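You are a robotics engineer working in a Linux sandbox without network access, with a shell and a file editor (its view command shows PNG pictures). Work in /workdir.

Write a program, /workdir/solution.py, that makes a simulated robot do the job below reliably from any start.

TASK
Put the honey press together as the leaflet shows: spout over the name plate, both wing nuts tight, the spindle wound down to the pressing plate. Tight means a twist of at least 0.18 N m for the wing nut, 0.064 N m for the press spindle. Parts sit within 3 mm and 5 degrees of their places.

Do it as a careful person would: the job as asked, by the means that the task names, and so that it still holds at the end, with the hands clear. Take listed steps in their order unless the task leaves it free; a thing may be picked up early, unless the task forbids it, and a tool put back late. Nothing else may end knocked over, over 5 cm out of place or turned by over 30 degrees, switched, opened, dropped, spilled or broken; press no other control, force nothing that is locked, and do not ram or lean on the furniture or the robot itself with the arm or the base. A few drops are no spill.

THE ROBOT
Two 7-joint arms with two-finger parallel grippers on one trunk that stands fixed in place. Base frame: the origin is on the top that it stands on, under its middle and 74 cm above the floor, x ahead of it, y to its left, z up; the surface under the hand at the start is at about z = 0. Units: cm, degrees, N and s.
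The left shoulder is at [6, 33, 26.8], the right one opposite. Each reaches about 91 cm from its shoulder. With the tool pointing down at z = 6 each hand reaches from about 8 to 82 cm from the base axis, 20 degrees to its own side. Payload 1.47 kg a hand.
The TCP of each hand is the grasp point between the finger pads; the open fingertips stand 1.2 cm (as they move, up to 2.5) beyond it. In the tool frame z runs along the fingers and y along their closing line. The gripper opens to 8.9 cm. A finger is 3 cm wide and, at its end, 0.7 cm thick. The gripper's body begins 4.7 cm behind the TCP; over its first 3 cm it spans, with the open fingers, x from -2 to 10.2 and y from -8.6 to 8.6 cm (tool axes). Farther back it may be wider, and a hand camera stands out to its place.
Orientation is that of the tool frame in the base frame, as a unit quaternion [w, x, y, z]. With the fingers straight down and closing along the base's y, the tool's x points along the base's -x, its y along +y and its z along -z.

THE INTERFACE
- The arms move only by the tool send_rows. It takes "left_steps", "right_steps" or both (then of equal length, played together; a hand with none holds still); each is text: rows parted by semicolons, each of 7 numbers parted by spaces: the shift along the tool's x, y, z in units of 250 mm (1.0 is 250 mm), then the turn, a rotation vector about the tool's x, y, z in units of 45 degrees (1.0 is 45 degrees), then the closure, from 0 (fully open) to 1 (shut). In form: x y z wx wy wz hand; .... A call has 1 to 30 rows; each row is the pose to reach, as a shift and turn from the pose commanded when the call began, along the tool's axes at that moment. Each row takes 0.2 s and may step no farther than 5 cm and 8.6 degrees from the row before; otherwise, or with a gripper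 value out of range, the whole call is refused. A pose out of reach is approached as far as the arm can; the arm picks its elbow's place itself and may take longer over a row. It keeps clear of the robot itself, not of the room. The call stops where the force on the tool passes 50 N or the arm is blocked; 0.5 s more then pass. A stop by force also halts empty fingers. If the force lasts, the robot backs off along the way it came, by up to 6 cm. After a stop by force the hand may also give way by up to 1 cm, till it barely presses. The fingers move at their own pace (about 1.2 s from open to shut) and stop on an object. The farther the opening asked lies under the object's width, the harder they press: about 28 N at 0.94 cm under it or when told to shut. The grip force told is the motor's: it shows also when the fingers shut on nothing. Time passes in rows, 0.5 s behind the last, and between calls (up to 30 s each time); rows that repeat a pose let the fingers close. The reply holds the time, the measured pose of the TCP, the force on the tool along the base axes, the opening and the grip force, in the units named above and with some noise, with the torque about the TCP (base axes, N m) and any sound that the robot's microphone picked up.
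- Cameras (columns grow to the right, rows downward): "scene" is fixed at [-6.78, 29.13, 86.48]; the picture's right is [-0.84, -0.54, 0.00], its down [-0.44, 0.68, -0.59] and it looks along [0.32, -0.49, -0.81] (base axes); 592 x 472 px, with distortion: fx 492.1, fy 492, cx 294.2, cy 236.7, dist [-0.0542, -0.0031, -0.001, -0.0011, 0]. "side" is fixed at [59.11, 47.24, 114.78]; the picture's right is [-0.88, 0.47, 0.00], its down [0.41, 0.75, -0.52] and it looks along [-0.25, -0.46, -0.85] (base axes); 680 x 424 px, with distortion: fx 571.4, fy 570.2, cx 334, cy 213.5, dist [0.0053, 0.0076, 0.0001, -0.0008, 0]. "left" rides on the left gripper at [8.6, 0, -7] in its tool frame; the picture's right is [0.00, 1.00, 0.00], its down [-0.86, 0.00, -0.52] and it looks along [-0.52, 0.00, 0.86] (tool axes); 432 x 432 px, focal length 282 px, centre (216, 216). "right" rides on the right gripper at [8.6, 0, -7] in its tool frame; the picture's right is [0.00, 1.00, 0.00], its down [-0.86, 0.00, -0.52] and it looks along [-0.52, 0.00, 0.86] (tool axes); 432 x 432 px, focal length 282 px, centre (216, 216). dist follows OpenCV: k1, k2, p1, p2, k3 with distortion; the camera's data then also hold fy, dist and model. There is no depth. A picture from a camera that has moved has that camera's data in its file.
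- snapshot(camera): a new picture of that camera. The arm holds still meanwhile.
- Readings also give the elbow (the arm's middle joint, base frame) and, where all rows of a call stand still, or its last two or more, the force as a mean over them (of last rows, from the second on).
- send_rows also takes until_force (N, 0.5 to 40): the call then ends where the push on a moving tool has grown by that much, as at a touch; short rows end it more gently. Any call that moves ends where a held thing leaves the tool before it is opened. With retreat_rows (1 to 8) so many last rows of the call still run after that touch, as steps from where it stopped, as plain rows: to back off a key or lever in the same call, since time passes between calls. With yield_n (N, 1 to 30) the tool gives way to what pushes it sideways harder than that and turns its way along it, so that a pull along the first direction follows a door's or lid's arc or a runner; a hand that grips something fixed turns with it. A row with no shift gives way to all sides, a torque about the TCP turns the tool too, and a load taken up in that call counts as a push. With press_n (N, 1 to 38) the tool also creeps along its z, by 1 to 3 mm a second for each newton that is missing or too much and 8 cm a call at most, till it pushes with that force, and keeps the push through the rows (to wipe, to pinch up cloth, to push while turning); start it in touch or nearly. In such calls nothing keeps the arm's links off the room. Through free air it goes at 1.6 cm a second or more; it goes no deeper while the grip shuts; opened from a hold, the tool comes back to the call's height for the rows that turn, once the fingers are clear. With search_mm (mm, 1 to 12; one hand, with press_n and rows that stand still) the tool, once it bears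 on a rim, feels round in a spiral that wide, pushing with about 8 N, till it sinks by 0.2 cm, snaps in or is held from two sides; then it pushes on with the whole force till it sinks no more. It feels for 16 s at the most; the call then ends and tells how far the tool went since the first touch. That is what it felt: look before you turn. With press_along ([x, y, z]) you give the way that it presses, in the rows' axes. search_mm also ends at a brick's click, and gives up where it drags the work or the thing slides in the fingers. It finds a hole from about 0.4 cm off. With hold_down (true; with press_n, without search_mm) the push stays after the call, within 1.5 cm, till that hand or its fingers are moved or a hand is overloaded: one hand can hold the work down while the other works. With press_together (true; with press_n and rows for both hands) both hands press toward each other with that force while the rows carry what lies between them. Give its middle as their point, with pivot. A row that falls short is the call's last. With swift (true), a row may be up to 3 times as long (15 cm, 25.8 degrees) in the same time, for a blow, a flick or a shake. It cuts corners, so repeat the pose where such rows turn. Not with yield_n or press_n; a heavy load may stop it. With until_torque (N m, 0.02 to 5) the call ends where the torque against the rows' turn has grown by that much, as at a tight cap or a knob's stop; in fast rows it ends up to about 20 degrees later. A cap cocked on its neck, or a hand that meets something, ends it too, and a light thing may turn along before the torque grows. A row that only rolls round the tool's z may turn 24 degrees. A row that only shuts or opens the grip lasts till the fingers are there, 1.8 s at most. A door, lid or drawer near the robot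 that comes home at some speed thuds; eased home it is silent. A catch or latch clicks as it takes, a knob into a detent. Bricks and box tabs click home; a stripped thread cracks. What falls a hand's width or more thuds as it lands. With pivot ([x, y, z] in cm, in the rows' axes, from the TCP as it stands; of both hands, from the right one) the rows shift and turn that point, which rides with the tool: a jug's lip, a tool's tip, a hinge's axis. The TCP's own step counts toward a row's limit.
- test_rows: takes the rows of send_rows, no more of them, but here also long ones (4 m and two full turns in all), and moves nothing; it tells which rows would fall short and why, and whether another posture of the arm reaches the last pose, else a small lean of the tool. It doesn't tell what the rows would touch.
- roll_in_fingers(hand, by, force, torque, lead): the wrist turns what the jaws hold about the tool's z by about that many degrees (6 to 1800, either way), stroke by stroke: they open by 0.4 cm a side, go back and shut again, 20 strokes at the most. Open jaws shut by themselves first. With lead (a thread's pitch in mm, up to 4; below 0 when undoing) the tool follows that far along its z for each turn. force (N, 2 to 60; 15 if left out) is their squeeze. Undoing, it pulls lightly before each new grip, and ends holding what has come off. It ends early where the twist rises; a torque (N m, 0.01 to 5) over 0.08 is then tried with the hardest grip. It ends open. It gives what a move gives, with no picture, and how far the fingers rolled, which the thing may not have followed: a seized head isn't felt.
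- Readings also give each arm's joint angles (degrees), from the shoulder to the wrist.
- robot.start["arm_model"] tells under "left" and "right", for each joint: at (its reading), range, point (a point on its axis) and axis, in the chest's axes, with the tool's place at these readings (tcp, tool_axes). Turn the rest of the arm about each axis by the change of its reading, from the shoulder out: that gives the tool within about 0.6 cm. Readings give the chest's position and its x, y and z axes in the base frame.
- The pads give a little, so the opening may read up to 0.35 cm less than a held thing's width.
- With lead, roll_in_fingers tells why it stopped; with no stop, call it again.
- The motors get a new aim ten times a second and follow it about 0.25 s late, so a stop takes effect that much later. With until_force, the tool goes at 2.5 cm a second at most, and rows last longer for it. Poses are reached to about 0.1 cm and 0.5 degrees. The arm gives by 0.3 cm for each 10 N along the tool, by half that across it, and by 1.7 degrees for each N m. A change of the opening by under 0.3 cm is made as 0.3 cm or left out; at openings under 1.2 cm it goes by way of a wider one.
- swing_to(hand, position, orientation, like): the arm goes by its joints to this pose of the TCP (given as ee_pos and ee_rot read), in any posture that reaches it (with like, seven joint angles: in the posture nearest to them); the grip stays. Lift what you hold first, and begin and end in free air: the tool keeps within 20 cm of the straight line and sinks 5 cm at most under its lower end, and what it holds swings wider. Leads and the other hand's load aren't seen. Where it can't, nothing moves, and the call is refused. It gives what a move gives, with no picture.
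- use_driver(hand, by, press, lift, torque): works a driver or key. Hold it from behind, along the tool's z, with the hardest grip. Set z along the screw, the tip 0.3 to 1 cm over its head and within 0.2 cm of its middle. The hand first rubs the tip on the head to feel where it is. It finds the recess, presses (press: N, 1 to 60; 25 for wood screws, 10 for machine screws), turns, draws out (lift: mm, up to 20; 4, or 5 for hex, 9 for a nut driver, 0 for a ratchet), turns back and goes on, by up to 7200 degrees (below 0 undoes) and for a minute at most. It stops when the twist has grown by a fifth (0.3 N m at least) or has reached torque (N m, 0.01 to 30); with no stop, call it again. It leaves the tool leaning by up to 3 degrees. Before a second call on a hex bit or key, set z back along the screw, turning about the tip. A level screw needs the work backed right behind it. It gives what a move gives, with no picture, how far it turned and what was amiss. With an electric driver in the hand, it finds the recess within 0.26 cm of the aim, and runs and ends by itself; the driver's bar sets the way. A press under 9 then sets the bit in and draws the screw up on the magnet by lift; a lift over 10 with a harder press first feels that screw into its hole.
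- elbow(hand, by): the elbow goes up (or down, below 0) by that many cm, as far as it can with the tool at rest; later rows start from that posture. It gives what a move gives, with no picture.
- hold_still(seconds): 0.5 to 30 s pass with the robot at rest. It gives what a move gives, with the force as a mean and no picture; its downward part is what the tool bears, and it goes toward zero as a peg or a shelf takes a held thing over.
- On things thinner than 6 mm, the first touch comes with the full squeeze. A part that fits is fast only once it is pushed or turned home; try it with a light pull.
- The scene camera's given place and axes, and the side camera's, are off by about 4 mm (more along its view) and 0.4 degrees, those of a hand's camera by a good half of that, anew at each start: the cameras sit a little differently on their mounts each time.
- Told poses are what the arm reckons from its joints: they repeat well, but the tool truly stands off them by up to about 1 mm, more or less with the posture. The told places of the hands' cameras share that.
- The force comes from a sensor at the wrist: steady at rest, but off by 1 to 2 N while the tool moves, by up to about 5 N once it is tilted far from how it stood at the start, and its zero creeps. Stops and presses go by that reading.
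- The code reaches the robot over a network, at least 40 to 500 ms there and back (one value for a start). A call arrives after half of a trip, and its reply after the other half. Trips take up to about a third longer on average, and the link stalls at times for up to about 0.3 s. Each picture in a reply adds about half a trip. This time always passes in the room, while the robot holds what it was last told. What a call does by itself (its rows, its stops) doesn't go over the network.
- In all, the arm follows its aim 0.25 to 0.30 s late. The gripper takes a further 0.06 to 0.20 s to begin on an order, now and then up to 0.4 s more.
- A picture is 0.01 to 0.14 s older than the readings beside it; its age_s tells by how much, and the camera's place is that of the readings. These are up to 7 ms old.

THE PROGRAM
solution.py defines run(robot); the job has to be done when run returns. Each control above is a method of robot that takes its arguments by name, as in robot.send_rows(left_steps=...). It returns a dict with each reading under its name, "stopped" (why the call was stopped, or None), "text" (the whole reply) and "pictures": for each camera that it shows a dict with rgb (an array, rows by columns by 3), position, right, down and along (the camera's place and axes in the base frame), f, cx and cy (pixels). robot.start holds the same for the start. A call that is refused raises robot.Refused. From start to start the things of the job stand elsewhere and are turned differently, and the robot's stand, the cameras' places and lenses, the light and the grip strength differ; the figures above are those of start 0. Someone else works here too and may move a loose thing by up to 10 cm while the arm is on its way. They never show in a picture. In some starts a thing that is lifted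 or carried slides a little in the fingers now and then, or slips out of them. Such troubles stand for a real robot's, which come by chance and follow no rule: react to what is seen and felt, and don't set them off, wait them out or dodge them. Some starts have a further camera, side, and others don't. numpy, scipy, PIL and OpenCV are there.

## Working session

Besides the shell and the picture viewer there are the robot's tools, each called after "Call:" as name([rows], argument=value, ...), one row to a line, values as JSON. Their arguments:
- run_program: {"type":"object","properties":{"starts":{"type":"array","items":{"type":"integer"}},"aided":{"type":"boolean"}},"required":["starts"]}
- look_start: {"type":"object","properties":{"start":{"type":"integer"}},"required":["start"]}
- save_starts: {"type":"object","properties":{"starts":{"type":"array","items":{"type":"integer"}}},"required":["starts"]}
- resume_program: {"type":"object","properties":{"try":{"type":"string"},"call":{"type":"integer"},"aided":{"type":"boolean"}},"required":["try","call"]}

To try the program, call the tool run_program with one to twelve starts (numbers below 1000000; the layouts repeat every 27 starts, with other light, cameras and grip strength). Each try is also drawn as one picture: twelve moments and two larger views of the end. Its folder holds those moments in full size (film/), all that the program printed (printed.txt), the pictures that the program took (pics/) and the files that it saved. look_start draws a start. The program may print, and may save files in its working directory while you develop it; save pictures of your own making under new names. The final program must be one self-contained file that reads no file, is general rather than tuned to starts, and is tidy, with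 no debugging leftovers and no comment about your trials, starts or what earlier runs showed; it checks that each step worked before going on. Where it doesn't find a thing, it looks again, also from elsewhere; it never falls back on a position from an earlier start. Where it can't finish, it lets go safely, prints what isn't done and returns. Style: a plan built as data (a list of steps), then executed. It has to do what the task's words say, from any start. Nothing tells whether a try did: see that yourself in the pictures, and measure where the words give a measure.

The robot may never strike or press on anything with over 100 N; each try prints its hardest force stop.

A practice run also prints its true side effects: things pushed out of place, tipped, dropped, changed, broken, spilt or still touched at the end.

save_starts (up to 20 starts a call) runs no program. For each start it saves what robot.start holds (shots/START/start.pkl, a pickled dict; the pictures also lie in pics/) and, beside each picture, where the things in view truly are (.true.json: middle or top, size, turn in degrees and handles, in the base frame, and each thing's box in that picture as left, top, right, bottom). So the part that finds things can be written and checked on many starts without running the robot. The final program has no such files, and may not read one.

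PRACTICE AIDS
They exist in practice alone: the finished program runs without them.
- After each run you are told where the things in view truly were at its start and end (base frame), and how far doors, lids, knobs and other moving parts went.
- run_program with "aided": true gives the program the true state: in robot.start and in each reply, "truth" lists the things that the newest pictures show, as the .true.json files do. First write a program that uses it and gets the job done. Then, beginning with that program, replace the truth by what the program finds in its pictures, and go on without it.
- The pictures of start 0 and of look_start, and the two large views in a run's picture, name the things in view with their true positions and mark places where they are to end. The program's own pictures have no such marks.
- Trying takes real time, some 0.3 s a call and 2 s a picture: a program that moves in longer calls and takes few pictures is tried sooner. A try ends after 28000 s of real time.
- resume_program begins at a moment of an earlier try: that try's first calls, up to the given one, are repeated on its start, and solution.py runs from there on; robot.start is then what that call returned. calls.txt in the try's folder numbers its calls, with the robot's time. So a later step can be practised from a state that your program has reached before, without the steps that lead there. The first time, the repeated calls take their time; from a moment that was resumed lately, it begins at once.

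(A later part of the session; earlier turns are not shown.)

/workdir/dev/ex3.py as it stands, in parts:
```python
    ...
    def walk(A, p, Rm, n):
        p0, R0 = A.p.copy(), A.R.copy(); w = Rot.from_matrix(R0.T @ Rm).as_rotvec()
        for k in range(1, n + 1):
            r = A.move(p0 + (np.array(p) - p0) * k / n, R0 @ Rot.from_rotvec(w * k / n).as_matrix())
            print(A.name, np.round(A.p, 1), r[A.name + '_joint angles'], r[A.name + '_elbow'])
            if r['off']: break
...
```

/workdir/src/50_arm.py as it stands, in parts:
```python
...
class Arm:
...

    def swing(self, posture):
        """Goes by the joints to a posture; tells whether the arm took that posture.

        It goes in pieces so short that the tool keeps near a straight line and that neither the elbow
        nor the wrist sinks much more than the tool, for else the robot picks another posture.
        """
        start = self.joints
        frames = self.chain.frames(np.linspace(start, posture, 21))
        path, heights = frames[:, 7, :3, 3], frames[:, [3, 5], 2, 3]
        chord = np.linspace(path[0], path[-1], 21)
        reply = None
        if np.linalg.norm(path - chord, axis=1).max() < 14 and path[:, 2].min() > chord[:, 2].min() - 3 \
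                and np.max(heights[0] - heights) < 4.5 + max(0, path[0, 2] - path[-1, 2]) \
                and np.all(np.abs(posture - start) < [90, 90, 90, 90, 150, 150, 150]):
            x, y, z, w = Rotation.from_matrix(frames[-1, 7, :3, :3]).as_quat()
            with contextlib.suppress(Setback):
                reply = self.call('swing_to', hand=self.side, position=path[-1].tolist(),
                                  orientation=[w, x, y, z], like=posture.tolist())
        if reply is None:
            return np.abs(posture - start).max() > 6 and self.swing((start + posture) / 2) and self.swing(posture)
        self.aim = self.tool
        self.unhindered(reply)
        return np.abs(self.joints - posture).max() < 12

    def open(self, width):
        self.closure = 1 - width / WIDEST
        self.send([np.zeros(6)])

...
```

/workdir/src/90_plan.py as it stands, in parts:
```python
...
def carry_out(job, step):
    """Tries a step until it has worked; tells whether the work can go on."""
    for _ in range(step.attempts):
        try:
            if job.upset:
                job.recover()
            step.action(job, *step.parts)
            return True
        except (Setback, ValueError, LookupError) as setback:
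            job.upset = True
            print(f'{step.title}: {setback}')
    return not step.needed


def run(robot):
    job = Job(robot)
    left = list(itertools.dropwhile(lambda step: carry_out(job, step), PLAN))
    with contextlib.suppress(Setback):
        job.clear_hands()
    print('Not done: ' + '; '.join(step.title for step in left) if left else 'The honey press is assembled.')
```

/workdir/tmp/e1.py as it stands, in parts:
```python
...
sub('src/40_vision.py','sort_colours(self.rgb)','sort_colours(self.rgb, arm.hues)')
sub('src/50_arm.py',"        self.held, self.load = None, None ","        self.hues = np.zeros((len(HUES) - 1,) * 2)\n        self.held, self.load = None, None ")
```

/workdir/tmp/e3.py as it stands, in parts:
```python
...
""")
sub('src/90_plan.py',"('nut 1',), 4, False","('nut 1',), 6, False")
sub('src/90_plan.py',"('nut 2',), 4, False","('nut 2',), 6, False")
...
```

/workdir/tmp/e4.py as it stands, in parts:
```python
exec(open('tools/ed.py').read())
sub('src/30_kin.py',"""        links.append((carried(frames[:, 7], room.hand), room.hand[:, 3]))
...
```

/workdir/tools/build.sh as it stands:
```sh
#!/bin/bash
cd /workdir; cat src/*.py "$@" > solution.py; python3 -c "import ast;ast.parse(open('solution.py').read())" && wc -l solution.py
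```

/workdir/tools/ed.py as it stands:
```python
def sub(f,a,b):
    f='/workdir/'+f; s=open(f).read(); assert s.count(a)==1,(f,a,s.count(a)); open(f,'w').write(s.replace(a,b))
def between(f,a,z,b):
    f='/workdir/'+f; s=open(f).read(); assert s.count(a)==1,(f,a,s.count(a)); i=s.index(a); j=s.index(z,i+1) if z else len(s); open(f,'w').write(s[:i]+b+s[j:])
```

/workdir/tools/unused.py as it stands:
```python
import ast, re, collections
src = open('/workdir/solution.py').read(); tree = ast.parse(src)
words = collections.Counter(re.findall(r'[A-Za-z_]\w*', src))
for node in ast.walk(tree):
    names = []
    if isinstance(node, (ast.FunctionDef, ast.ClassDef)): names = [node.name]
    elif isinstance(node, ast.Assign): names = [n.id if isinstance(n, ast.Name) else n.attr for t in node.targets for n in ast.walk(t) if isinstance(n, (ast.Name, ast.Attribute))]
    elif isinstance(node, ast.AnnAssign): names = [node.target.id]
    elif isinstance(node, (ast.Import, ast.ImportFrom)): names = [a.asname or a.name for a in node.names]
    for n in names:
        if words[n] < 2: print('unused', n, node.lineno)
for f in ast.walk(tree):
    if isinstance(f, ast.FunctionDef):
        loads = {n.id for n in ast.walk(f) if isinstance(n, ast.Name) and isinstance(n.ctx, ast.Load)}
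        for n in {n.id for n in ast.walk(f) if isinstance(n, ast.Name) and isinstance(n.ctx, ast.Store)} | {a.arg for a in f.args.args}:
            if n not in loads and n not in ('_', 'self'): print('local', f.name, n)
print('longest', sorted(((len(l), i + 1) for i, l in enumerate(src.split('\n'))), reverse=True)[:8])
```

```bash
cd /workdir; python3 - <<'E'
exec(open('tools/ed.py').read())
sub('src/50_arm.py',"def swing(self, posture):","def swing(self, posture, splits=6):")
sub('src/50_arm.py',"return np.abs(posture - start).max() > 6 and self.swing((start + posture) / 2) and self.swing(posture)",
    "return splits > 0 and all(self.swing(q, splits - 1) for q in ((start + posture) / 2, posture))")
sub('src/90_plan.py',"except (Setback, ValueError, LookupError) as setback:","except Exception as setback:")
sub('src/90_plan.py',"with contextlib.suppress(Setback):","with contextlib.suppress(Exception):")
E
grep -n "while \|def .*self\.\(\w*\)(" src/*.py | head -20; python3 - <<'E'
# self-recursive functions
import ast,glob
src=''.join(open(f).read() for f in sorted(glob.glob('/workdir/src/*.py')))
for n in ast.walk(ast.parse(src)):
    if isinstance(n,ast.FunctionDef):
        for c in ast.walk(n):
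            if isinstance(c,ast.Call) and (getattr(c.func,'attr',None)==n.name or getattr(c.func,'id',None)==n.name): print('rec',n.name,c.lineno)
E
cat src/70_scout.py
```

```text
src/30_kin.py:236:                while path[0]:
src/45_find.py:56:        while sizes.max() > 2.3 and len(tubes) < 20:
src/50_arm.py:58:        while True:
src/60_hands.py:147:    """Spheres that enclose a part, for its clearance while it is carried."""
src/65_move.py:58:    """Takes one arm at a time to where it is needed, while the other is parked.
src/80_job.py:205:        """Supposes for a while that a part is at T and that the parts before it are on the press."""
src/80_job.py:466:        while self.poses[name][2, 3] > thread.end - 0.35:
rec placed 203
rec swing 1003
rec swing 1278

# ---------------------------------------------------------------------------- looking about

STATIONS = [(33, -32, 180), (33, 8, 180), (30, 22, 90), (30, -5, 0), (36, -30, 0), (26, -52, -30)]
LARGE = ('leaflet', 'rest', 'basket', 'pan', 'plate', 'bar')
NUTS = ('nut 1', 'nut 2')
SMALL = ('spindle', *NUTS)
NEAR = {'pan': 25, 'basket': 24, 'plate': 22, 'bar': 25, 'nut': 18, 'spindle': 22}     # distances for a close look
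FIRM = 0.27         # the least support that a fit from close by must have
SURE = 0.34         # the least, where the part may as well be elsewhere
GOOD = 0.42         # with this much, no other fit is looked for
FEW = 50            # fewer edge points than this tell too little


class Scout:
    """Keeps the bench up to date by looking."""

    def __init__(self, mover):
        self.mover, self.bench, self.poses = mover, mover.bench, mover.bench.poses
        self.mounted = set()        # the parts that are on the press and move with it
        self.offered = {}           # where parts were last known on the press, before they were seen to sit
        self.refuted = []           # kinds and poses that a close look did not bear out
        self.calibrated, self.surveys = set(), 0
        self.feet = [arm.chain.shoulder[:2] for arm in mover.arms] + [(0, 0)]
        self.robot = [tube(radius, span, at=shift(*foot)) for foot in self.feet for radius, span in ((6.8, (0, 2)), (5, (0, 22)))]

    def area(self, views, cell, middle=None, radius=None, without=()):
        x, y = self.bench.corner
        low, high = np.array([1, y + 0.5]), np.array([x - 0.5, 52])
        if middle is not None:
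            low, high = np.maximum(low, middle[:2] - radius), np.minimum(high, middle[:2] + radius)
        return Map(views, low, high, cell, self.robot + self.bench.things(without))

    def survey(self):
        """Looks over the whole table, each time from other places, and finds all that is loose."""
        arm, views = self.mover.arms[0], []
        arm.open(WIDEST)
        aside = 5 * math.sin(2.3 * self.surveys)
        for x, y, azimuth in STATIONS:
            point = (x - aside, max(y + aside, self.bench.corner[1] + 15), 0)
            with contextlib.suppress(NoRoom):
                views.append(self.mover.look(arm, point, {52: 0, 46: 1}, {24: 0, 12: 0.7}, around(azimuth + 4 * aside)))
            if views and 'frame' not in self.poses:
                x, y = Map(views, (0, -90), (95, 40), 0.4, []).corner()
                self.bench.corner = np.array([max(x, NEAREST_CORNER[0]), min(y, NEAREST_CORNER[1])])
        self.surveys += 1
        self.find_frame(views)
        if arm not in self.calibrated:
            views += self.calibrate(arm)
        self.find_loose(views)

    def find_frame(self, views):
        area = self.area(views, 0.4)
        area.known = self.robot
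        fits = identify(area, 'frame')
        if not fits or fits[0].score < 0.3:
            raise Setback('the frame is not in sight')
        old = self.poses.setdefault('frame', fits[0].pose)
        new = min((fits[0].pose @ turn('z', a) for a in (0, 180)), key=lambda T: apart(old, T)[1])
        if apart(old, new)[0] > 0.5 or apart(old, new)[1] > 2:
            self.move_press(new)
            self.calibrated.clear()

    def move_press(self, frame):
        change = levelled(frame, 0) @ inverse(self.poses['frame'])
        for name in self.mounted | {'frame'}:
            self.poses[name] = change @ self.poses[name]

    def find_loose(self, views):
        self.bench.clutter = []
        before = {name: self.poses[name] for name in NUTS if name in self.poses.keys() - self.mounted - self.offered.keys()}
        for name in set(LARGE + SMALL) - self.mounted:
            self.poses.pop(name, None)
        self.poses.update(self.offered)
        self.offered.clear()
        for names, cell in ((LARGE, 0.4), (SMALL, 0.25)):
            for name in names:
                if name not in self.poses:
                    self.find(name, self.area(views, cell))
            self.bench.clutter = self.bench.clutter or self.area(views, 0.4).clutter()
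        if len(before) == 2 and self.poses.keys() >= before.keys():
            # The nuts look alike; the one that has moved least keeps its name.
            old, new = min(itertools.product(NUTS, NUTS), key=lambda pair: apart(before[pair[0]], self.poses[pair[1]])[0])
            self.poses[old], self.poses[new] = self.poses[new], self.poses[old]

    def find(self, name, area):
        """Takes the likeliest place for a thing; less likely are those where a close look has failed."""
        def merit(fit):
            return fit.score * fit.support / (1 + (apart(fit.pose, self.poses['frame'])[0] / 60) ** 2)

        def doubt(fit):
            return sum(other == kind and apart(T, fit.pose)[0] < 3 for other, T in self.refuted)

        kind = kind_of(name)
        fits = [fit for fit in identify(area, kind, 4)
                if merit(fit) > 0.06 and not (kind in NEAR and self.overlaps(name, fit.pose, area.known))]
        if fits:
            self.poses[name] = max(fits, key=lambda fit: merit(fit) * 0.3 ** doubt(fit)).pose

    def overlaps(self, name, T, solids):
        """Whether a part at T would take up much the same room as other solids, or as its twin."""
        kind = kind_of(name)
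        points = apply(T, bulk(kind)[:, :3])
        twins = [middle_of(kind, twin) for other, twin in self.poses.items() if other != name and kind_of(other) == kind]
        return np.mean(np.min([solid.distance(points) for solid in solids], 0) < 0.15) > 0.4 \
            or any(math.dist(twin, middle_of(kind, T)) < 1.8 for twin in twins)

    def calibrate(self, arm):
        """Looks at the frame from four sides and finds from that how the camera sits on the hand."""
        views, frame = [], levelled(self.poses['frame'], 0)
        for azimuth in (-90, 0, 90, 180):
            with contextlib.suppress(NoRoom):
                views.append(self.mover.look(arm, apply(frame, np.array([0, 0, 4])), {30: 0, 35: 1}, {0: 0, 10: 1}, around(azimuth)))
        solids, others = SHAPES['frame'], [solid for name in self.mounted for solid in shape_of(name, self.poses[name])]
        sights = [(view, solids, lambda v, told=view.told: inverse(told @ nudge(v[:6])) @ frame @ nudge(v[6:]), others)
                  for view in views]
        fit = fit_edges(sights, (0.15, 0.15, 0.3, 0.2, 0.2, 0.15, 0.6, 0.6, 0.005, 0.02, 0.02, 2), (8, 4, 2, 2))
        if len(views) < 3 or fit.support < FIRM:
            raise Setback('the frame does not show clearly from all sides')
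        arm.mount = fit.values[:6]
        self.calibrated.add(arm)
        self.move_press(frame @ nudge(fit.values[6:]))
        return views

    def name_plate(self):
        """Turns the frame's pose so that the name plate is on its -x side."""
        arm = self.mover.arms[0]
        face = np.array([(-6.75, y, 1.1) for y in [*np.linspace(-3, 3, 12), *np.linspace(4.2, 6, 6), *np.linspace(-6, -4.2, 6)]])
        sides = sorted((self.poses['frame'] @ turn('z', a) for a in (0, 180)), key=lambda T: -T[0, 0])
        for side in sides:
            points = apply(side, face)
            choices = {heading(side) + 180 + aside: abs(aside) / 40 for aside in (0, 20, -20, 40, -40, 55, -55)}
            with contextlib.suppress(NoRoom):
                view = self.mover.look(arm, points.mean(0), {28: 0, 22: 0.5, 34: 0.5}, {0: 0, -12: 0, 10: 9}, choices, points)
                shows = view.sees(points, self.bench.things())
                green = pick_up(view.rgb, view.project(points)[None])[0, :, 1]
                middle, flanks = green[:12][shows[:12]], green[12:][shows[12:]]
                if min(len(middle), len(flanks)) > 3 and np.median(middle) > 1.35 * np.median(flanks):
                    self.poses['frame'] = side
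                    return
        raise Setback('the name plate is not in sight')

    def pose_of(self, name):
        if name not in self.poses:
            raise Setback(f'the {kind_of(name)} is not in sight')
        return self.poses[name]

    def close_views(self, name, distance):
        """Two pictures of a part from different sides, by the first arm that has room for them."""
        middle = middle_of(kind_of(name), self.pose_of(name))
        spots = middle + np.c_[np.r_[circle(1.5, 4), [(0, 0)]], np.full(5, 0.5)]
        distances, tilts = {distance: 0, distance + 5: 1, distance + 11: 2}, {0: 0, 15: 0.7, -15: 2.5}
        for arm in self.mover.arms:
            with contextlib.suppress(NoRoom):
                first = self.mover.look(arm, middle, distances, tilts, dict.fromkeys(range(0, 360, 45), 0), spots, [name])
                azimuths = {heading(arm.tool) + a: (180 - abs(a)) / 60 for a in (180, 135, -135, 90, -90, 60, -60, 35, -35)}
                views = [first, self.mover.look(arm, middle, distances, tilts, azimuths, spots, [name])]
                if arm not in self.calibrated:
                    self.calibrate(arm)
                return middle, views
        raise NoRoom(f'no arm has room to look at the {kind_of(name)}')

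    def inspect(self, name):
        """Finds from close by how a part lies. Gives the pictures."""
        kind, T = kind_of(name), self.pose_of(name)
        middle, views = self.close_views(name, NEAR[kind])
        area = self.area(views, 0.15 if name in SMALL else 0.3, middle, 9 if name in SMALL else 18, [name])

        def as_known():
            return [fit_pose(views, SHAPES[kind], T, (0.25, 0.25, 0.2, 1.5, 1.5, 6), (12, 5, 2), area.known)]

        def on_table():
            return identify(area, kind, 2)

        def turned():
            return [fit_pose(views, SHAPES[kind], fit.pose @ turn('z', angle), (0.25, 0.25, 0.2, 1.5, 1.5, 10), (12, 5, 2), area.known)
                    for angle in range(20, {'pan': 360, 'nut': 180, 'spindle': 60}.get(kind, 0), 20)]

        def leaning():
            return [fit_pose(views, SHAPES[kind], guess, (0.6, 0.6, 0.6, 5, 5, 6), (12, 5, 2), area.known)
                    for guess in propped(kind, fit.pose) if kind != 'spindle' or lean(guess) > 45]

        fit = Fit(None, 0.0, 0, T)
        trusted = lean(T) < 25 and T[2, 3] > 1.5 or kind == 'basket' and lean(T) > 25
        first = (as_known, turned, on_table) if trusted else (on_table, as_known, turned)
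        for search in (*first, leaning):
            if fit.support < GOOD:
                fit = max([fit] + [other for other in search() if other.support > fit.support + 0.04
                                   and other.count > FEW and not self.overlaps(name, other.pose, area.known)],
                          key=lambda other: other.support)
        if fit.support < SURE:
            self.refuted.append((kind, T))
            raise Setback(f'the {kind} is no longer where it was')
        self.poses[name] = fit.pose
        return views

    def hiders(self, views, without):
        """What may hide a thing in these pictures: the other things, and what the hand holds."""
        arm = views[0].arm
        held = shape_of(arm.held, arm.tool @ arm.load) if arm.held else []
        return held + self.bench.things([*without, *(arm.held for arm in self.mover.arms)])

    def refit(self, name, views, leeway):
        """Corrects the pose of a thing that should be about where it was. leeway is along the base axes."""
        T = self.pose_of(name)
        leeway = np.sqrt(np.reshape(leeway, (2, 3)) ** 2 @ T[:3, :3] ** 2).ravel()
        fit = fit_pose(views, SHAPES[kind_of(name)], T, leeway, (12, 5, 2), self.hiders(views, [name]))
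        if fit.support < FIRM or apart(T, fit.pose)[0] > 1:
            raise Setback(f'the {kind_of(name)} is no longer where it was')
        self.poses[name] = fit.pose
        return fit.pose

    def see_press(self, views, leeway, singly=None):
        """The poses of the frame and of all that is on it, as these pictures show them.

        They are fitted as one body, and then the part named by singly on its own.
        """
        names, T = self.mounted | {'frame'}, self.poses['frame']
        solids = [solid for name in sorted(names) for solid in shape_of(name, inverse(T) @ self.poses[name])]
        fit = fit_pose(views, solids, T, (leeway, leeway, 0.08, 0.12, 0.12, 4 * leeway), (12, 5, 2), self.hiders(views, names))
        firm = fit.support >= FIRM and apart(T, fit.pose)[0] < 1
        if not firm and fit.count > 2 * FEW:
            raise Setback('the frame is no longer where it was')
        seen = {name: (fit.pose if firm else T) @ inverse(T) @ self.poses[name] for name in names}
        if singly:
            fit = fit_pose(views, SHAPES[singly], seen[singly], (0.06, 0.06, 0.02, 0.05, 0.05, 0.3), (3, 2),
                           self.hiders(views, [singly]))
            if fit.support >= FIRM and fit.count > FEW:
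                seen[singly] = fit.pose
        return seen

    def in_hand(self, arm, view):
        """Finds how the held part sits in the fingers, even if it has slid in them."""
        down = -arm.tool[2, :3]
        pads = shift(z=fingertip(arm.opening) - 0.7) @ turn('y', math.degrees(math.atan2(down[0], down[2])))
        guesses = [(inverse(arm.grip.at), 0.03), (arm.load, 0.015)] \
            + [(shift(*slide * down) @ pads @ turn('y', angle) @ inverse(pads) @ arm.load, 0)
               for slide in (0, 0.5) for angle in (0, 6, -6, 14, -14) if slide or angle]
        fits, others = [], self.bench.things([arm.held])
        for load, favour in guesses:
            fit = fit_pose([view], shape_of(arm.held, inverse(pads) @ load), pads, (0.11, 0.05, 0.22, 2, 4, 2.5),
                           (12, 5, 2), others, held=True)
            fits.append((fit.support + favour, fit.support, fit.pose @ inverse(pads) @ load))
        _, support, load = max(fits, key=lambda fit: fit[0])
        if support < FIRM:
            raise Setback(f'the {kind_of(arm.held)} does not sit in the fingers as it should')
        arm.load = load
```

```bash
cd /workdir; tools/build.sh; python3 tools/unused.py; cp solution.py bak/final4.py
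```

```text
2185 solution.py
local search score
longest [(137, 273), (136, 1769), (136, 1098), (135, 1628), (135, 1522), (133, 1737), (133, 1459), (131, 1839)]
```

Call:
run_program(starts=[294,325,326,335,339,340,341,344,349,348,336,345])

```text
start 294: the program ran to its end; ended at 1674 s after 1019 calls; force stops 0; side effects: none; picture: runs/039_start294/film.png
truly, at the start (base frame, cm): drip pan middle [21.0, 10.5, 1.5], turned -35.0 degrees; comb basket middle [15.7, -22.2, 4.0], turned 81.0 degrees; pressing plate middle [40.1, -30.5, 2.4], turned -174.0 degrees; cross bar middle [44.5, 17.4, 1.2], turned -105.0 degrees; wing nut middle [33.8, 5.6, 0.9], turned 159.0 degrees; wing nut middle [48.6, -34.8, 0.9], turned -157.0 degrees; press spindle middle [45.6, -19.4, 1.9], turned -178.0 degrees; spindle rest middle [46.2, -13.5, 2.0], turned -90.0 degrees; honey press frame middle [33.0, -10.5, 8.0], turned -90.0 degrees; honey press leaflet middle [61.9, -10.5, 13.3], turned -90.0 degrees; feed lid middle [41.5, 39.0, 5.0], turned 90.0 degrees
truly, at the end (base frame, cm): drip pan middle [31.5, -10.6, 3.3], turned -89.0 degrees; comb basket middle [33.1, -10.5, 6.2], turned 52.0 degrees; pressing plate middle [33.0, -10.4, 9.8], turned -113.0 degrees; cross bar middle [33.1, -10.5, 14.7], turned -90.0 degrees; wing nut middle [33.0, -2.7, 16.1], turned 34.0 degrees; wing nut middle [33.0, -18.3, 16.1], turned -27.0 degrees; press spindle middle [33.1, -10.5, 16.9], turned 38.0 degrees; honey press frame middle [33.0, -10.5, 8.0], turned -90.0 degrees; spindle rest middle [46.2, -13.5, 2.0], turned -90.0 degrees; honey press leaflet middle [61.9, -10.5, 13.3], turned -90.0 degrees; feed lid middle [41.5, 39.0, 5.0], turned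 90.0 degrees
The honey press is assembled.

start 325: the program ran to its end; ended at 1663 s after 1051 calls; force stops 0; side effects: none; picture: runs/039_start325/film.png
truly, at the start (base frame, cm): drip pan middle [29.4, 21.9, 1.5], turned -161.0 degrees; comb basket middle [17.5, -26.2, 4.0], turned 115.0 degrees; pressing plate middle [36.5, -39.2, 2.4], turned -166.0 degrees; cross bar middle [44.4, 10.3, 1.2], turned -88.0 degrees; wing nut middle [31.7, 8.8, 0.9], turned 45.0 degrees; wing nut middle [44.3, -28.7, 1.9], turned 172.0 degrees; press spindle middle [44.9, -23.8, 5.4], turned 82.0 degrees; honey press leaflet middle [60.8, 0.1, 13.3], turned -90.0 degrees; spindle rest middle [44.9, -23.8, 2.0], turned -98.0 degrees; honey press frame middle [33.0, -10.5, 8.0], turned -90.0 degrees; feed lid middle [41.5, 39.0, 5.0], turned 90.0 degrees; cone strainer middle [27.0, 39.5, 4.0], turned -90.0 degrees
truly, at the end (base frame, cm): drip pan middle [31.5, -10.5, 3.3], turned -90.0 degrees; comb basket middle [33.0, -10.4, 6.2], turned 54.0 degrees; pressing plate middle [33.0, -10.5, 9.8], turned -75.0 degrees; cross bar middle [33.0, -10.5, 14.7], turned -90.0 degrees; wing nut middle [33.0, -2.7, 16.1], turned 62.0 degrees; wing nut middle [33.0, -18.3, 16.1], turned -147.0 degrees; press spindle middle [33.0, -10.5, 16.9], turned 90.0 degrees; honey press frame middle [33.0, -10.5, 8.0], turned -90.0 degrees; spindle rest middle [44.9, -23.8, 2.0], turned -98.0 degrees; honey press leaflet middle [60.8, 0.1, 13.3], turned -90.0 degrees; feed lid middle [41.5, 39.0, 5.0], turned 90.0 degrees
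start the second wing nut: the right arm was stopped in row 11 (right hand): the held thing left the tool
The honey press is assembled.

start 326: the program ran to its end; ended at 1921 s after 1006 calls; force stops 0; side effects: none; picture: runs/039_start326/film.png
truly, at the start (base frame, cm): drip pan middle [19.6, 10.3, 1.5], turned 168.0 degrees; comb basket middle [14.4, -20.7, 4.0], turned 2.0 degrees; pressing plate middle [28.7, -32.6, 2.4], turned 28.0 degrees; cross bar middle [37.0, 13.9, 1.2], turned 85.0 degrees; wing nut middle [46.3, -31.4, 0.9], turned -131.0 degrees; wing nut middle [38.5, -29.0, 0.9], turned 145.0 degrees; press spindle middle [46.1, -5.5, 2.0], turned -145.0 degrees; honey press leaflet middle [61.9, -10.5, 13.3], turned -90.0 degrees; spindle rest middle [46.2, -13.5, 2.0], turned -90.0 degrees; honey press frame middle [33.0, -10.5, 8.0], turned -90.0 degrees; feed lid middle [41.5, 39.0, 5.0], turned 90.0 degrees; cone strainer middle [27.0, 39.5, 4.0], turned -90.0 degrees
truly, at the end (base frame, cm): drip pan middle [31.5, -10.6, 3.3], turned -89.0 degrees; comb basket middle [32.9, -10.6, 6.2], turned -30.0 degrees; pressing plate middle [33.0, -10.5, 9.8], turned 117.0 degrees; cross bar middle [33.0, -10.5, 14.7], turned 90.0 degrees; wing nut middle [33.0, -2.7, 16.1], turned -53.0 degrees; wing nut middle [33.0, -18.3, 16.1], turned 151.0 degrees; press spindle middle [33.0, -10.5, 16.9], turned 59.0 degrees; honey press frame middle [33.0, -10.5, 8.0], turned -90.0 degrees; spindle rest middle [46.2, -13.5, 2.0], turned -90.0 degrees; honey press leaflet middle [61.9, -10.5, 13.3], turned -90.0 degrees; feed lid middle [41.5, 39.0, 5.0], turned 90.0 degrees
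The honey press is assembled.

start 335: the program ran to its end; ended at 1853 s after 1030 calls; force stops 0; side effects: none; picture: runs/039_start335/film.png
truly, at the start (base frame, cm): drip pan middle [24.8, 11.0, 1.5], turned -85.0 degrees; comb basket middle [18.7, -23.0, 4.0], turned 168.0 degrees; pressing plate middle [44.8, -27.6, 2.4], turned -81.0 degrees; cross bar middle [43.3, 11.7, 1.2], turned -92.0 degrees; wing nut middle [20.8, -5.2, 0.9], turned -67.0 degrees; wing nut middle [33.1, -39.5, 0.9], turned -116.0 degrees; press spindle middle [45.5, -11.3, 5.4], turned 92.0 degrees; honey press leaflet middle [61.1, -9.2, 13.3], turned -90.0 degrees; spindle rest middle [45.5, -11.3, 2.0], turned -88.0 degrees; honey press frame middle [33.0, -10.5, 8.0], turned -90.0 degrees
truly, at the end (base frame, cm): drip pan middle [31.3, -10.5, 3.3], turned -91.0 degrees; comb basket middle [32.9, -10.6, 6.2], turned -161.0 degrees; pressing plate middle [33.0, -10.5, 9.8], turned -51.0 degrees; cross bar middle [33.0, -10.5, 14.7], turned -90.0 degrees; wing nut middle [33.0, -2.7, 16.1], turned -49.0 degrees; wing nut middle [33.0, -18.3, 16.1], turned -33.0 degrees; press spindle middle [33.0, -10.5, 16.9], turned 122.0 degrees; honey press frame middle [33.0, -10.5, 8.0], turned -90.0 degrees; spindle rest middle [45.5, -11.3, 2.0], turned -88.0 degrees; honey press leaflet middle [61.1, -9.2, 13.3], turned -90.0 degrees; feed lid middle [41.5, 39.0, 5.0], turned 90.0 degrees
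The honey press is assembled.

start 339: the program ran to its end; ended at 1985 s after 1190 calls; force stops 0; side effects: none; picture: runs/039_start339/film.png
truly, at the start (base frame, cm): drip pan middle [17.0, -2.8, 1.5], turned -180.0 degrees; comb basket middle [27.4, -38.7, 4.0], turned -144.0 degrees; pressing plate middle [40.5, -39.5, 2.4], turned -85.0 degrees; cross bar middle [43.3, 9.1, 1.2], turned -78.0 degrees; wing nut middle [18.6, -16.8, 0.9], turned -43.0 degrees; wing nut middle [46.5, -29.7, 0.9], turned -52.0 degrees; press spindle middle [48.1, -18.9, 5.4], turned 89.0 degrees; honey press leaflet middle [61.9, -15.5, 13.3], turned -90.0 degrees; spindle rest middle [48.1, -18.9, 2.0], turned -91.0 degrees; honey press frame middle [33.0, -15.5, 8.0], turned -90.0 degrees; feed lid middle [41.5, 34.0, 5.0], turned 90.0 degrees
truly, at the end (base frame, cm): drip pan middle [31.4, -15.5, 3.3], turned -91.0 degrees; comb basket middle [33.0, -15.4, 6.2], turned -23.0 degrees; pressing plate middle [33.0, -15.4, 9.8], turned -52.0 degrees; cross bar middle [33.0, -15.4, 14.7], turned -90.0 degrees; wing nut middle [33.0, -7.7, 16.1], turned -87.0 degrees; wing nut middle [33.0, -23.3, 16.1], turned 34.0 degrees; press spindle middle [33.0, -15.4, 16.9], turned 62.0 degrees; honey press frame middle [33.0, -15.5, 8.0], turned -90.0 degrees; spindle rest middle [48.1, -18.9, 2.0], turned -91.0 degrees; honey press leaflet middle [61.9, -15.5, 13.3], turned -90.0 degrees; feed lid middle [41.5, 34.0, 5.0], turned 90.0 degrees
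start the second wing nut: the right arm was stopped in row 10 (right hand): the held thing left the tool
start the second wing nut: the right arm was stopped in row 5 (right hand): the held thing left the tool
start the second wing nut: the nut is no longer where it was
The honey press is assembled.

start 340: the program ran to its end; ended at 3512 s after 1855 calls; force stops 0; side effects: none; picture: runs/039_start340/film.png
truly, at the start (base frame, cm): drip pan middle [18.3, 12.1, 1.5], turned -78.0 degrees; comb basket middle [26.2, -28.7, 4.0], turned -38.0 degrees; pressing plate middle [40.2, -30.7, 2.4], turned -153.0 degrees; cross bar middle [42.9, 11.0, 1.2], turned -95.0 degrees; wing nut middle [46.3, -4.5, 0.9], turned -97.0 degrees; wing nut middle [49.0, 6.7, 0.9], turned -82.0 degrees; press spindle middle [44.1, -16.4, 2.0], turned -167.0 degrees; honey press frame middle [33.0, -10.5, 8.0], turned -90.0 degrees; honey press leaflet middle [61.9, -10.5, 13.3], turned -90.0 degrees; spindle rest middle [46.2, -13.5, 2.0], turned -90.0 degrees; feed lid middle [41.5, 39.0, 5.0], turned 90.0 degrees; cone strainer middle [27.0, 39.5, 4.0], turned -90.0 degrees
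truly, at the end (base frame, cm): drip pan middle [31.5, -10.5, 3.3], turned -90.0 degrees; comb basket middle [33.0, -10.4, 6.2], turned -69.0 degrees; pressing plate middle [33.0, -10.5, 9.8], turned -32.0 degrees; cross bar middle [33.1, -10.5, 14.7], turned -90.0 degrees; wing nut middle [33.0, -18.3, 16.1], turned 151.0 degrees; wing nut middle [33.0, -2.7, 16.1], turned -65.0 degrees; press spindle middle [31.7, -44.0, 1.7], turned 111.0 degrees; honey press frame middle [33.0, -10.5, 8.0], turned -90.0 degrees; spindle rest middle [46.2, -13.5, 2.0], turned -90.0 degrees; feed lid middle [41.5, 39.0, 5.0], turned 90.0 degrees; honey press leaflet middle [61.9, -10.5, 13.3], turned -90.0 degrees
put the cross bar on the posts: the bar is no longer where it was
start the second wing nut: the right arm was stopped in row 12 (right hand): the held thing left the tool
start the second wing nut: there is no way to get the nut to its place
start the second wing nut: the right arm was stopped in row 2 (right hand): the held thing left the tool
start the second wing nut: the left arm fell short
start the spindle in the bar: the right arm was stopped in row 7 (right hand): the held thing left the tool
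start the spindle in the bar: the right arm was stopped in row 5 (right hand): the held thing left the tool
start the spindle in the bar: there is no way to get the spindle to its place
start the spindle in the bar: there is no way to get the spindle to its place
start the spindle in the bar: there is no way to get the spindle to its place
start the spindle in the bar: there is no way to get the spindle to its place
start the spindle in the bar: there is no way to get the spindle to its place
start the spindle in the bar: there is no way to get the spindle to its place
start the spindle in the bar: there is no way to get the spindle to its place
start the spindle in the bar: there is no way to get the spindle to its place
Not done: start the spindle in the bar; wind the spindle down to the plate; look the press over

start 341: the program ran to its end; ended at 1964 s after 1222 calls; force stops 0; side effects: none; picture: runs/039_start341/film.png
truly, at the start (base frame, cm): drip pan middle [14.7, -7.0, 1.5], turned -156.0 degrees; comb basket middle [18.5, -44.1, 4.0], turned -109.0 degrees; pressing plate middle [38.4, -39.8, 2.4], turned -152.0 degrees; cross bar middle [45.5, -1.9, 1.2], turned -83.0 degrees; wing nut middle [32.5, -5.5, 0.9], turned 84.0 degrees; wing nut middle [44.1, -31.1, 1.7], turned 4.0 degrees; press spindle middle [44.5, -24.4, 5.4], turned 96.0 degrees; honey press leaflet middle [60.5, -19.5, 13.3], turned -90.0 degrees; spindle rest middle [44.5, -24.4, 2.0], turned -84.0 degrees; honey press frame middle [33.0, -20.5, 8.0], turned -90.0 degrees; feed lid middle [41.5, 29.0, 5.0], turned 90.0 degrees; cone strainer middle [27.0, 29.5, 4.0], turned -90.0 degrees
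truly, at the end (base frame, cm): drip pan middle [31.5, -20.5, 3.3], turned -90.0 degrees; comb basket middle [33.0, -20.6, 6.2], turned -19.0 degrees; pressing plate middle [33.0, -20.5, 9.8], turned -122.0 degrees; cross bar middle [33.0, -20.5, 14.7], turned -90.0 degrees; wing nut middle [33.0, -12.7, 16.1], turned 3.0 degrees; wing nut middle [33.0, -28.3, 16.1], turned -87.0 degrees; press spindle middle [33.0, -20.5, 16.9], turned 121.0 degrees; honey press frame middle [33.0, -20.5, 8.0], turned -90.0 degrees; spindle rest middle [44.4, -24.4, 2.0], turned -84.0 degrees; honey press leaflet middle [60.5, -19.5, 13.3], turned -90.0 degrees; juicer auger middle [45.5, 42.0, 4.1], turned -90.0 degrees
put the cross bar on the posts: the bar is no longer where it was
start the first wing nut: the right arm was stopped in row 8 (right hand): the held thing left the tool
start the second wing nut: the fingers did not close on the nut
The honey press is assembled.

start 344: the program ran to its end; ended at 1891 s after 1048 calls; force stops 0; side effects: none; picture: runs/039_start344/film.png
truly, at the start (base frame, cm): drip pan middle [17.4, 11.3, 1.5], turned -22.0 degrees; comb basket middle [25.0, -34.3, 4.0], turned 75.0 degrees; pressing plate middle [37.9, -36.4, 2.4], turned 92.0 degrees; cross bar middle [37.2, 19.1, 1.2], turned 107.0 degrees; wing nut middle [45.7, -3.8, 1.7], turned -41.0 degrees; wing nut middle [30.4, -24.7, 0.9], turned -37.0 degrees; press spindle middle [13.5, -20.0, 1.7], turned -104.0 degrees; honey press leaflet middle [61.2, -14.7, 13.3], turned -90.0 degrees; spindle rest middle [47.5, -9.9, 2.0], turned -91.0 degrees; honey press frame middle [33.0, -10.5, 8.0], turned -90.0 degrees
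truly, at the end (base frame, cm): drip pan middle [31.5, -10.5, 3.3], turned -89.0 degrees; comb basket middle [33.1, -10.5, 6.2], turned -164.0 degrees; pressing plate middle [33.1, -10.5, 9.8], turned 62.0 degrees; cross bar middle [33.1, -10.5, 14.7], turned 90.0 degrees; wing nut middle [33.0, -18.3, 16.1], turned -120.0 degrees; wing nut middle [33.0, -2.7, 16.1], turned -26.0 degrees; press spindle middle [33.1, -10.5, 16.9], turned 31.0 degrees; honey press frame middle [33.0, -10.5, 8.0], turned -90.0 degrees; spindle rest middle [47.5, -9.9, 2.0], turned -91.0 degrees; honey press leaflet middle [61.2, -14.7, 13.3], turned -90.0 degrees; feed lid middle [41.5, 39.0, 5.0], turned 90.0 degrees
The honey press is assembled.

start 349: the program ran to its end; ended at 2118 s after 1066 calls; force stops 0; side effects: none; picture: runs/039_start349/film.png
truly, at the start (base frame, cm): drip pan middle [12.9, -15.0, 1.5], turned -58.0 degrees; comb basket middle [23.5, -60.1, 4.0], turned 23.0 degrees; pressing plate middle [39.4, -58.0, 2.4], turned -137.0 degrees; cross bar middle [39.1, -4.9, 1.2], turned -111.0 degrees; wing nut middle [48.6, -8.5, 0.9], turned 77.0 degrees; wing nut middle [38.0, -47.4, 0.9], turned -22.0 degrees; press spindle middle [44.9, -29.5, 2.1], turned 146.0 degrees; feed lid middle [41.5, 19.0, 5.0], turned 90.0 degrees; honey press frame middle [33.0, -30.5, 8.0], turned -90.0 degrees; spindle rest middle [47.1, -37.0, 2.0], turned -79.0 degrees; cone strainer middle [27.0, 19.5, 4.0], turned -90.0 degrees; honey press leaflet middle [61.9, -30.5, 13.3], turned -90.0 degrees
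truly, at the end (base frame, cm): drip pan middle [31.5, -30.5, 3.3], turned -90.0 degrees; comb basket middle [32.9, -30.5, 6.2], turned -66.0 degrees; pressing plate middle [33.1, -30.5, 9.8], turned -77.0 degrees; cross bar middle [33.0, -30.5, 14.7], turned -90.0 degrees; wing nut middle [33.0, -22.7, 16.1], turned 93.0 degrees; wing nut middle [33.0, -38.3, 16.1], turned -120.0 degrees; press spindle middle [33.0, -30.5, 16.9], turned -14.0 degrees; honey press frame middle [33.0, -30.5, 8.0], turned -90.0 degrees; spindle rest middle [47.1, -37.0, 2.0], turned -79.0 degrees; honey press leaflet middle [61.9, -30.5, 13.3], turned -90.0 degrees; juicer base middle [33.0, 44.5, 7.6], turned -90.0 degrees
start the second wing nut: the nut is no longer where it was
The honey press is assembled.

start 348: the program ran to its end; ended at 1812 s after 1136 calls; force stops 0; side effects: none; picture: runs/039_start348/film.png
truly, at the start (base frame, cm): drip pan middle [21.0, 10.5, 1.5], turned -35.0 degrees; comb basket middle [15.7, -22.2, 4.0], turned 81.0 degrees; pressing plate middle [40.1, -30.5, 2.4], turned -174.0 degrees; cross bar middle [44.5, 17.4, 1.2], turned -105.0 degrees; wing nut middle [33.8, 5.6, 0.9], turned 159.0 degrees; wing nut middle [48.6, -34.8, 0.9], turned -157.0 degrees; press spindle middle [45.6, -19.4, 1.9], turned -178.0 degrees; honey press leaflet middle [61.9, -10.5, 13.3], turned -90.0 degrees; spindle rest middle [46.2, -13.5, 2.0], turned -90.0 degrees; honey press frame middle [33.0, -10.5, 8.0], turned -90.0 degrees; feed lid middle [41.5, 39.0, 5.0], turned 90.0 degrees
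truly, at the end (base frame, cm): drip pan middle [31.4, -10.5, 3.3], turned -91.0 degrees; comb basket middle [32.9, -10.5, 6.2], turned 83.0 degrees; pressing plate middle [33.0, -10.4, 9.8], turned -144.0 degrees; cross bar middle [33.0, -10.5, 14.7], turned -90.0 degrees; wing nut middle [33.0, -2.7, 16.1], turned -179.0 degrees; wing nut middle [33.0, -18.3, 16.1], turned 123.0 degrees; press spindle middle [33.0, -10.5, 16.9], turned 119.0 degrees; honey press frame middle [33.0, -10.5, 8.0], turned -90.0 degrees; spindle rest middle [46.2, -13.5, 2.0], turned -90.0 degrees; honey press leaflet middle [61.9, -10.5, 13.3], turned -90.0 degrees; feed lid middle [41.5, 39.0, 5.0], turned 90.0 degrees
start the first wing nut: the nut is no longer where it was
The honey press is assembled.

start 336: the program ran to its end; ended at 2165 s after 1059 calls; force stops 0; side effects: none; picture: runs/039_start336/film.png
truly, at the start (base frame, cm): drip pan middle [15.0, 18.3, 1.5], turned -110.0 degrees; comb basket middle [23.5, -40.9, 4.0], turned -68.0 degrees; pressing plate middle [38.0, -34.9, 2.4], turned -99.0 degrees; cross bar middle [14.3, -8.6, 1.2], turned -85.0 degrees; wing nut middle [47.0, -43.1, 0.9], turned -17.0 degrees; wing nut middle [11.3, -23.4, 0.9], turned 24.0 degrees; press spindle middle [37.7, 3.1, 1.7], turned 117.0 degrees; honey press leaflet middle [56.0, -16.9, 13.3], turned -90.0 degrees; spindle rest middle [41.2, -18.5, 2.0], turned -90.0 degrees; honey press frame middle [28.0, -15.5, 8.0], turned -90.0 degrees
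truly, at the end (base frame, cm): drip pan middle [26.6, -15.6, 3.3], turned -91.0 degrees; comb basket middle [28.0, -15.5, 6.2], turned 21.0 degrees; pressing plate middle [28.1, -15.4, 9.8], turned 20.0 degrees; cross bar middle [28.0, -15.4, 14.7], turned -90.0 degrees; wing nut middle [28.0, -23.3, 16.1], turned -115.0 degrees; wing nut middle [28.0, -7.7, 16.1], turned 91.0 degrees; press spindle middle [28.0, -15.4, 16.9], turned -14.0 degrees; honey press frame middle [28.0, -15.5, 8.0], turned -90.0 degrees; spindle rest middle [41.2, -18.5, 2.0], turned -90.0 degrees; honey press leaflet middle [56.0, -16.9, 13.3], turned -90.0 degrees; feed lid middle [36.5, 34.0, 5.0], turned 90.0 degrees
The honey press is assembled.

start 345: the program ran to its end; ended at 1988 s after 1003 calls; force stops 0; side effects: none; picture: runs/039_start345/film.png
truly, at the start (base frame, cm): drip pan middle [32.7, 18.2, 1.5], turned 15.0 degrees; comb basket middle [14.9, -17.9, 4.0], turned -8.0 degrees; pressing plate middle [40.4, -29.1, 2.4], turned -116.0 degrees; cross bar middle [45.4, 9.6, 1.2], turned -93.0 degrees; wing nut middle [47.3, -3.9, 0.9], turned 77.0 degrees; wing nut middle [31.2, -41.3, 0.9], turned 132.0 degrees; press spindle middle [43.9, -14.6, 5.4], turned 93.0 degrees; honey press leaflet middle [61.8, -8.8, 13.3], turned -90.0 degrees; spindle rest middle [43.9, -14.6, 2.0], turned -87.0 degrees; feed lid middle [41.5, 39.0, 5.0], turned 90.0 degrees; honey press frame middle [33.0, -10.5, 8.0], turned -90.0 degrees; cone strainer middle [27.0, 39.5, 4.0], turned -90.0 degrees
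truly, at the end (base frame, cm): drip pan middle [31.5, -10.4, 3.3], turned -91.0 degrees; comb basket middle [32.9, -10.4, 6.2], turned 19.0 degrees; pressing plate middle [32.9, -10.4, 9.8], turned -57.0 degrees; cross bar middle [32.9, -10.4, 14.7], turned -90.0 degrees; wing nut middle [33.0, -18.3, 16.1], turned -88.0 degrees; wing nut middle [33.0, -2.7, 16.1], turned 157.0 degrees; press spindle middle [32.9, -10.4, 16.9], turned 90.0 degrees; honey press frame middle [33.0, -10.5, 8.0], turned -90.0 degrees; spindle rest middle [43.9, -14.6, 2.0], turned -87.0 degrees; honey press leaflet middle [61.8, -8.8, 13.3], turned -90.0 degrees; feed lid middle [41.5, 39.0, 5.0], turned 90.0 degrees
start the first wing nut: the right arm was stopped in row 1 (right hand): the held thing left the tool
The honey press is assembled.
```

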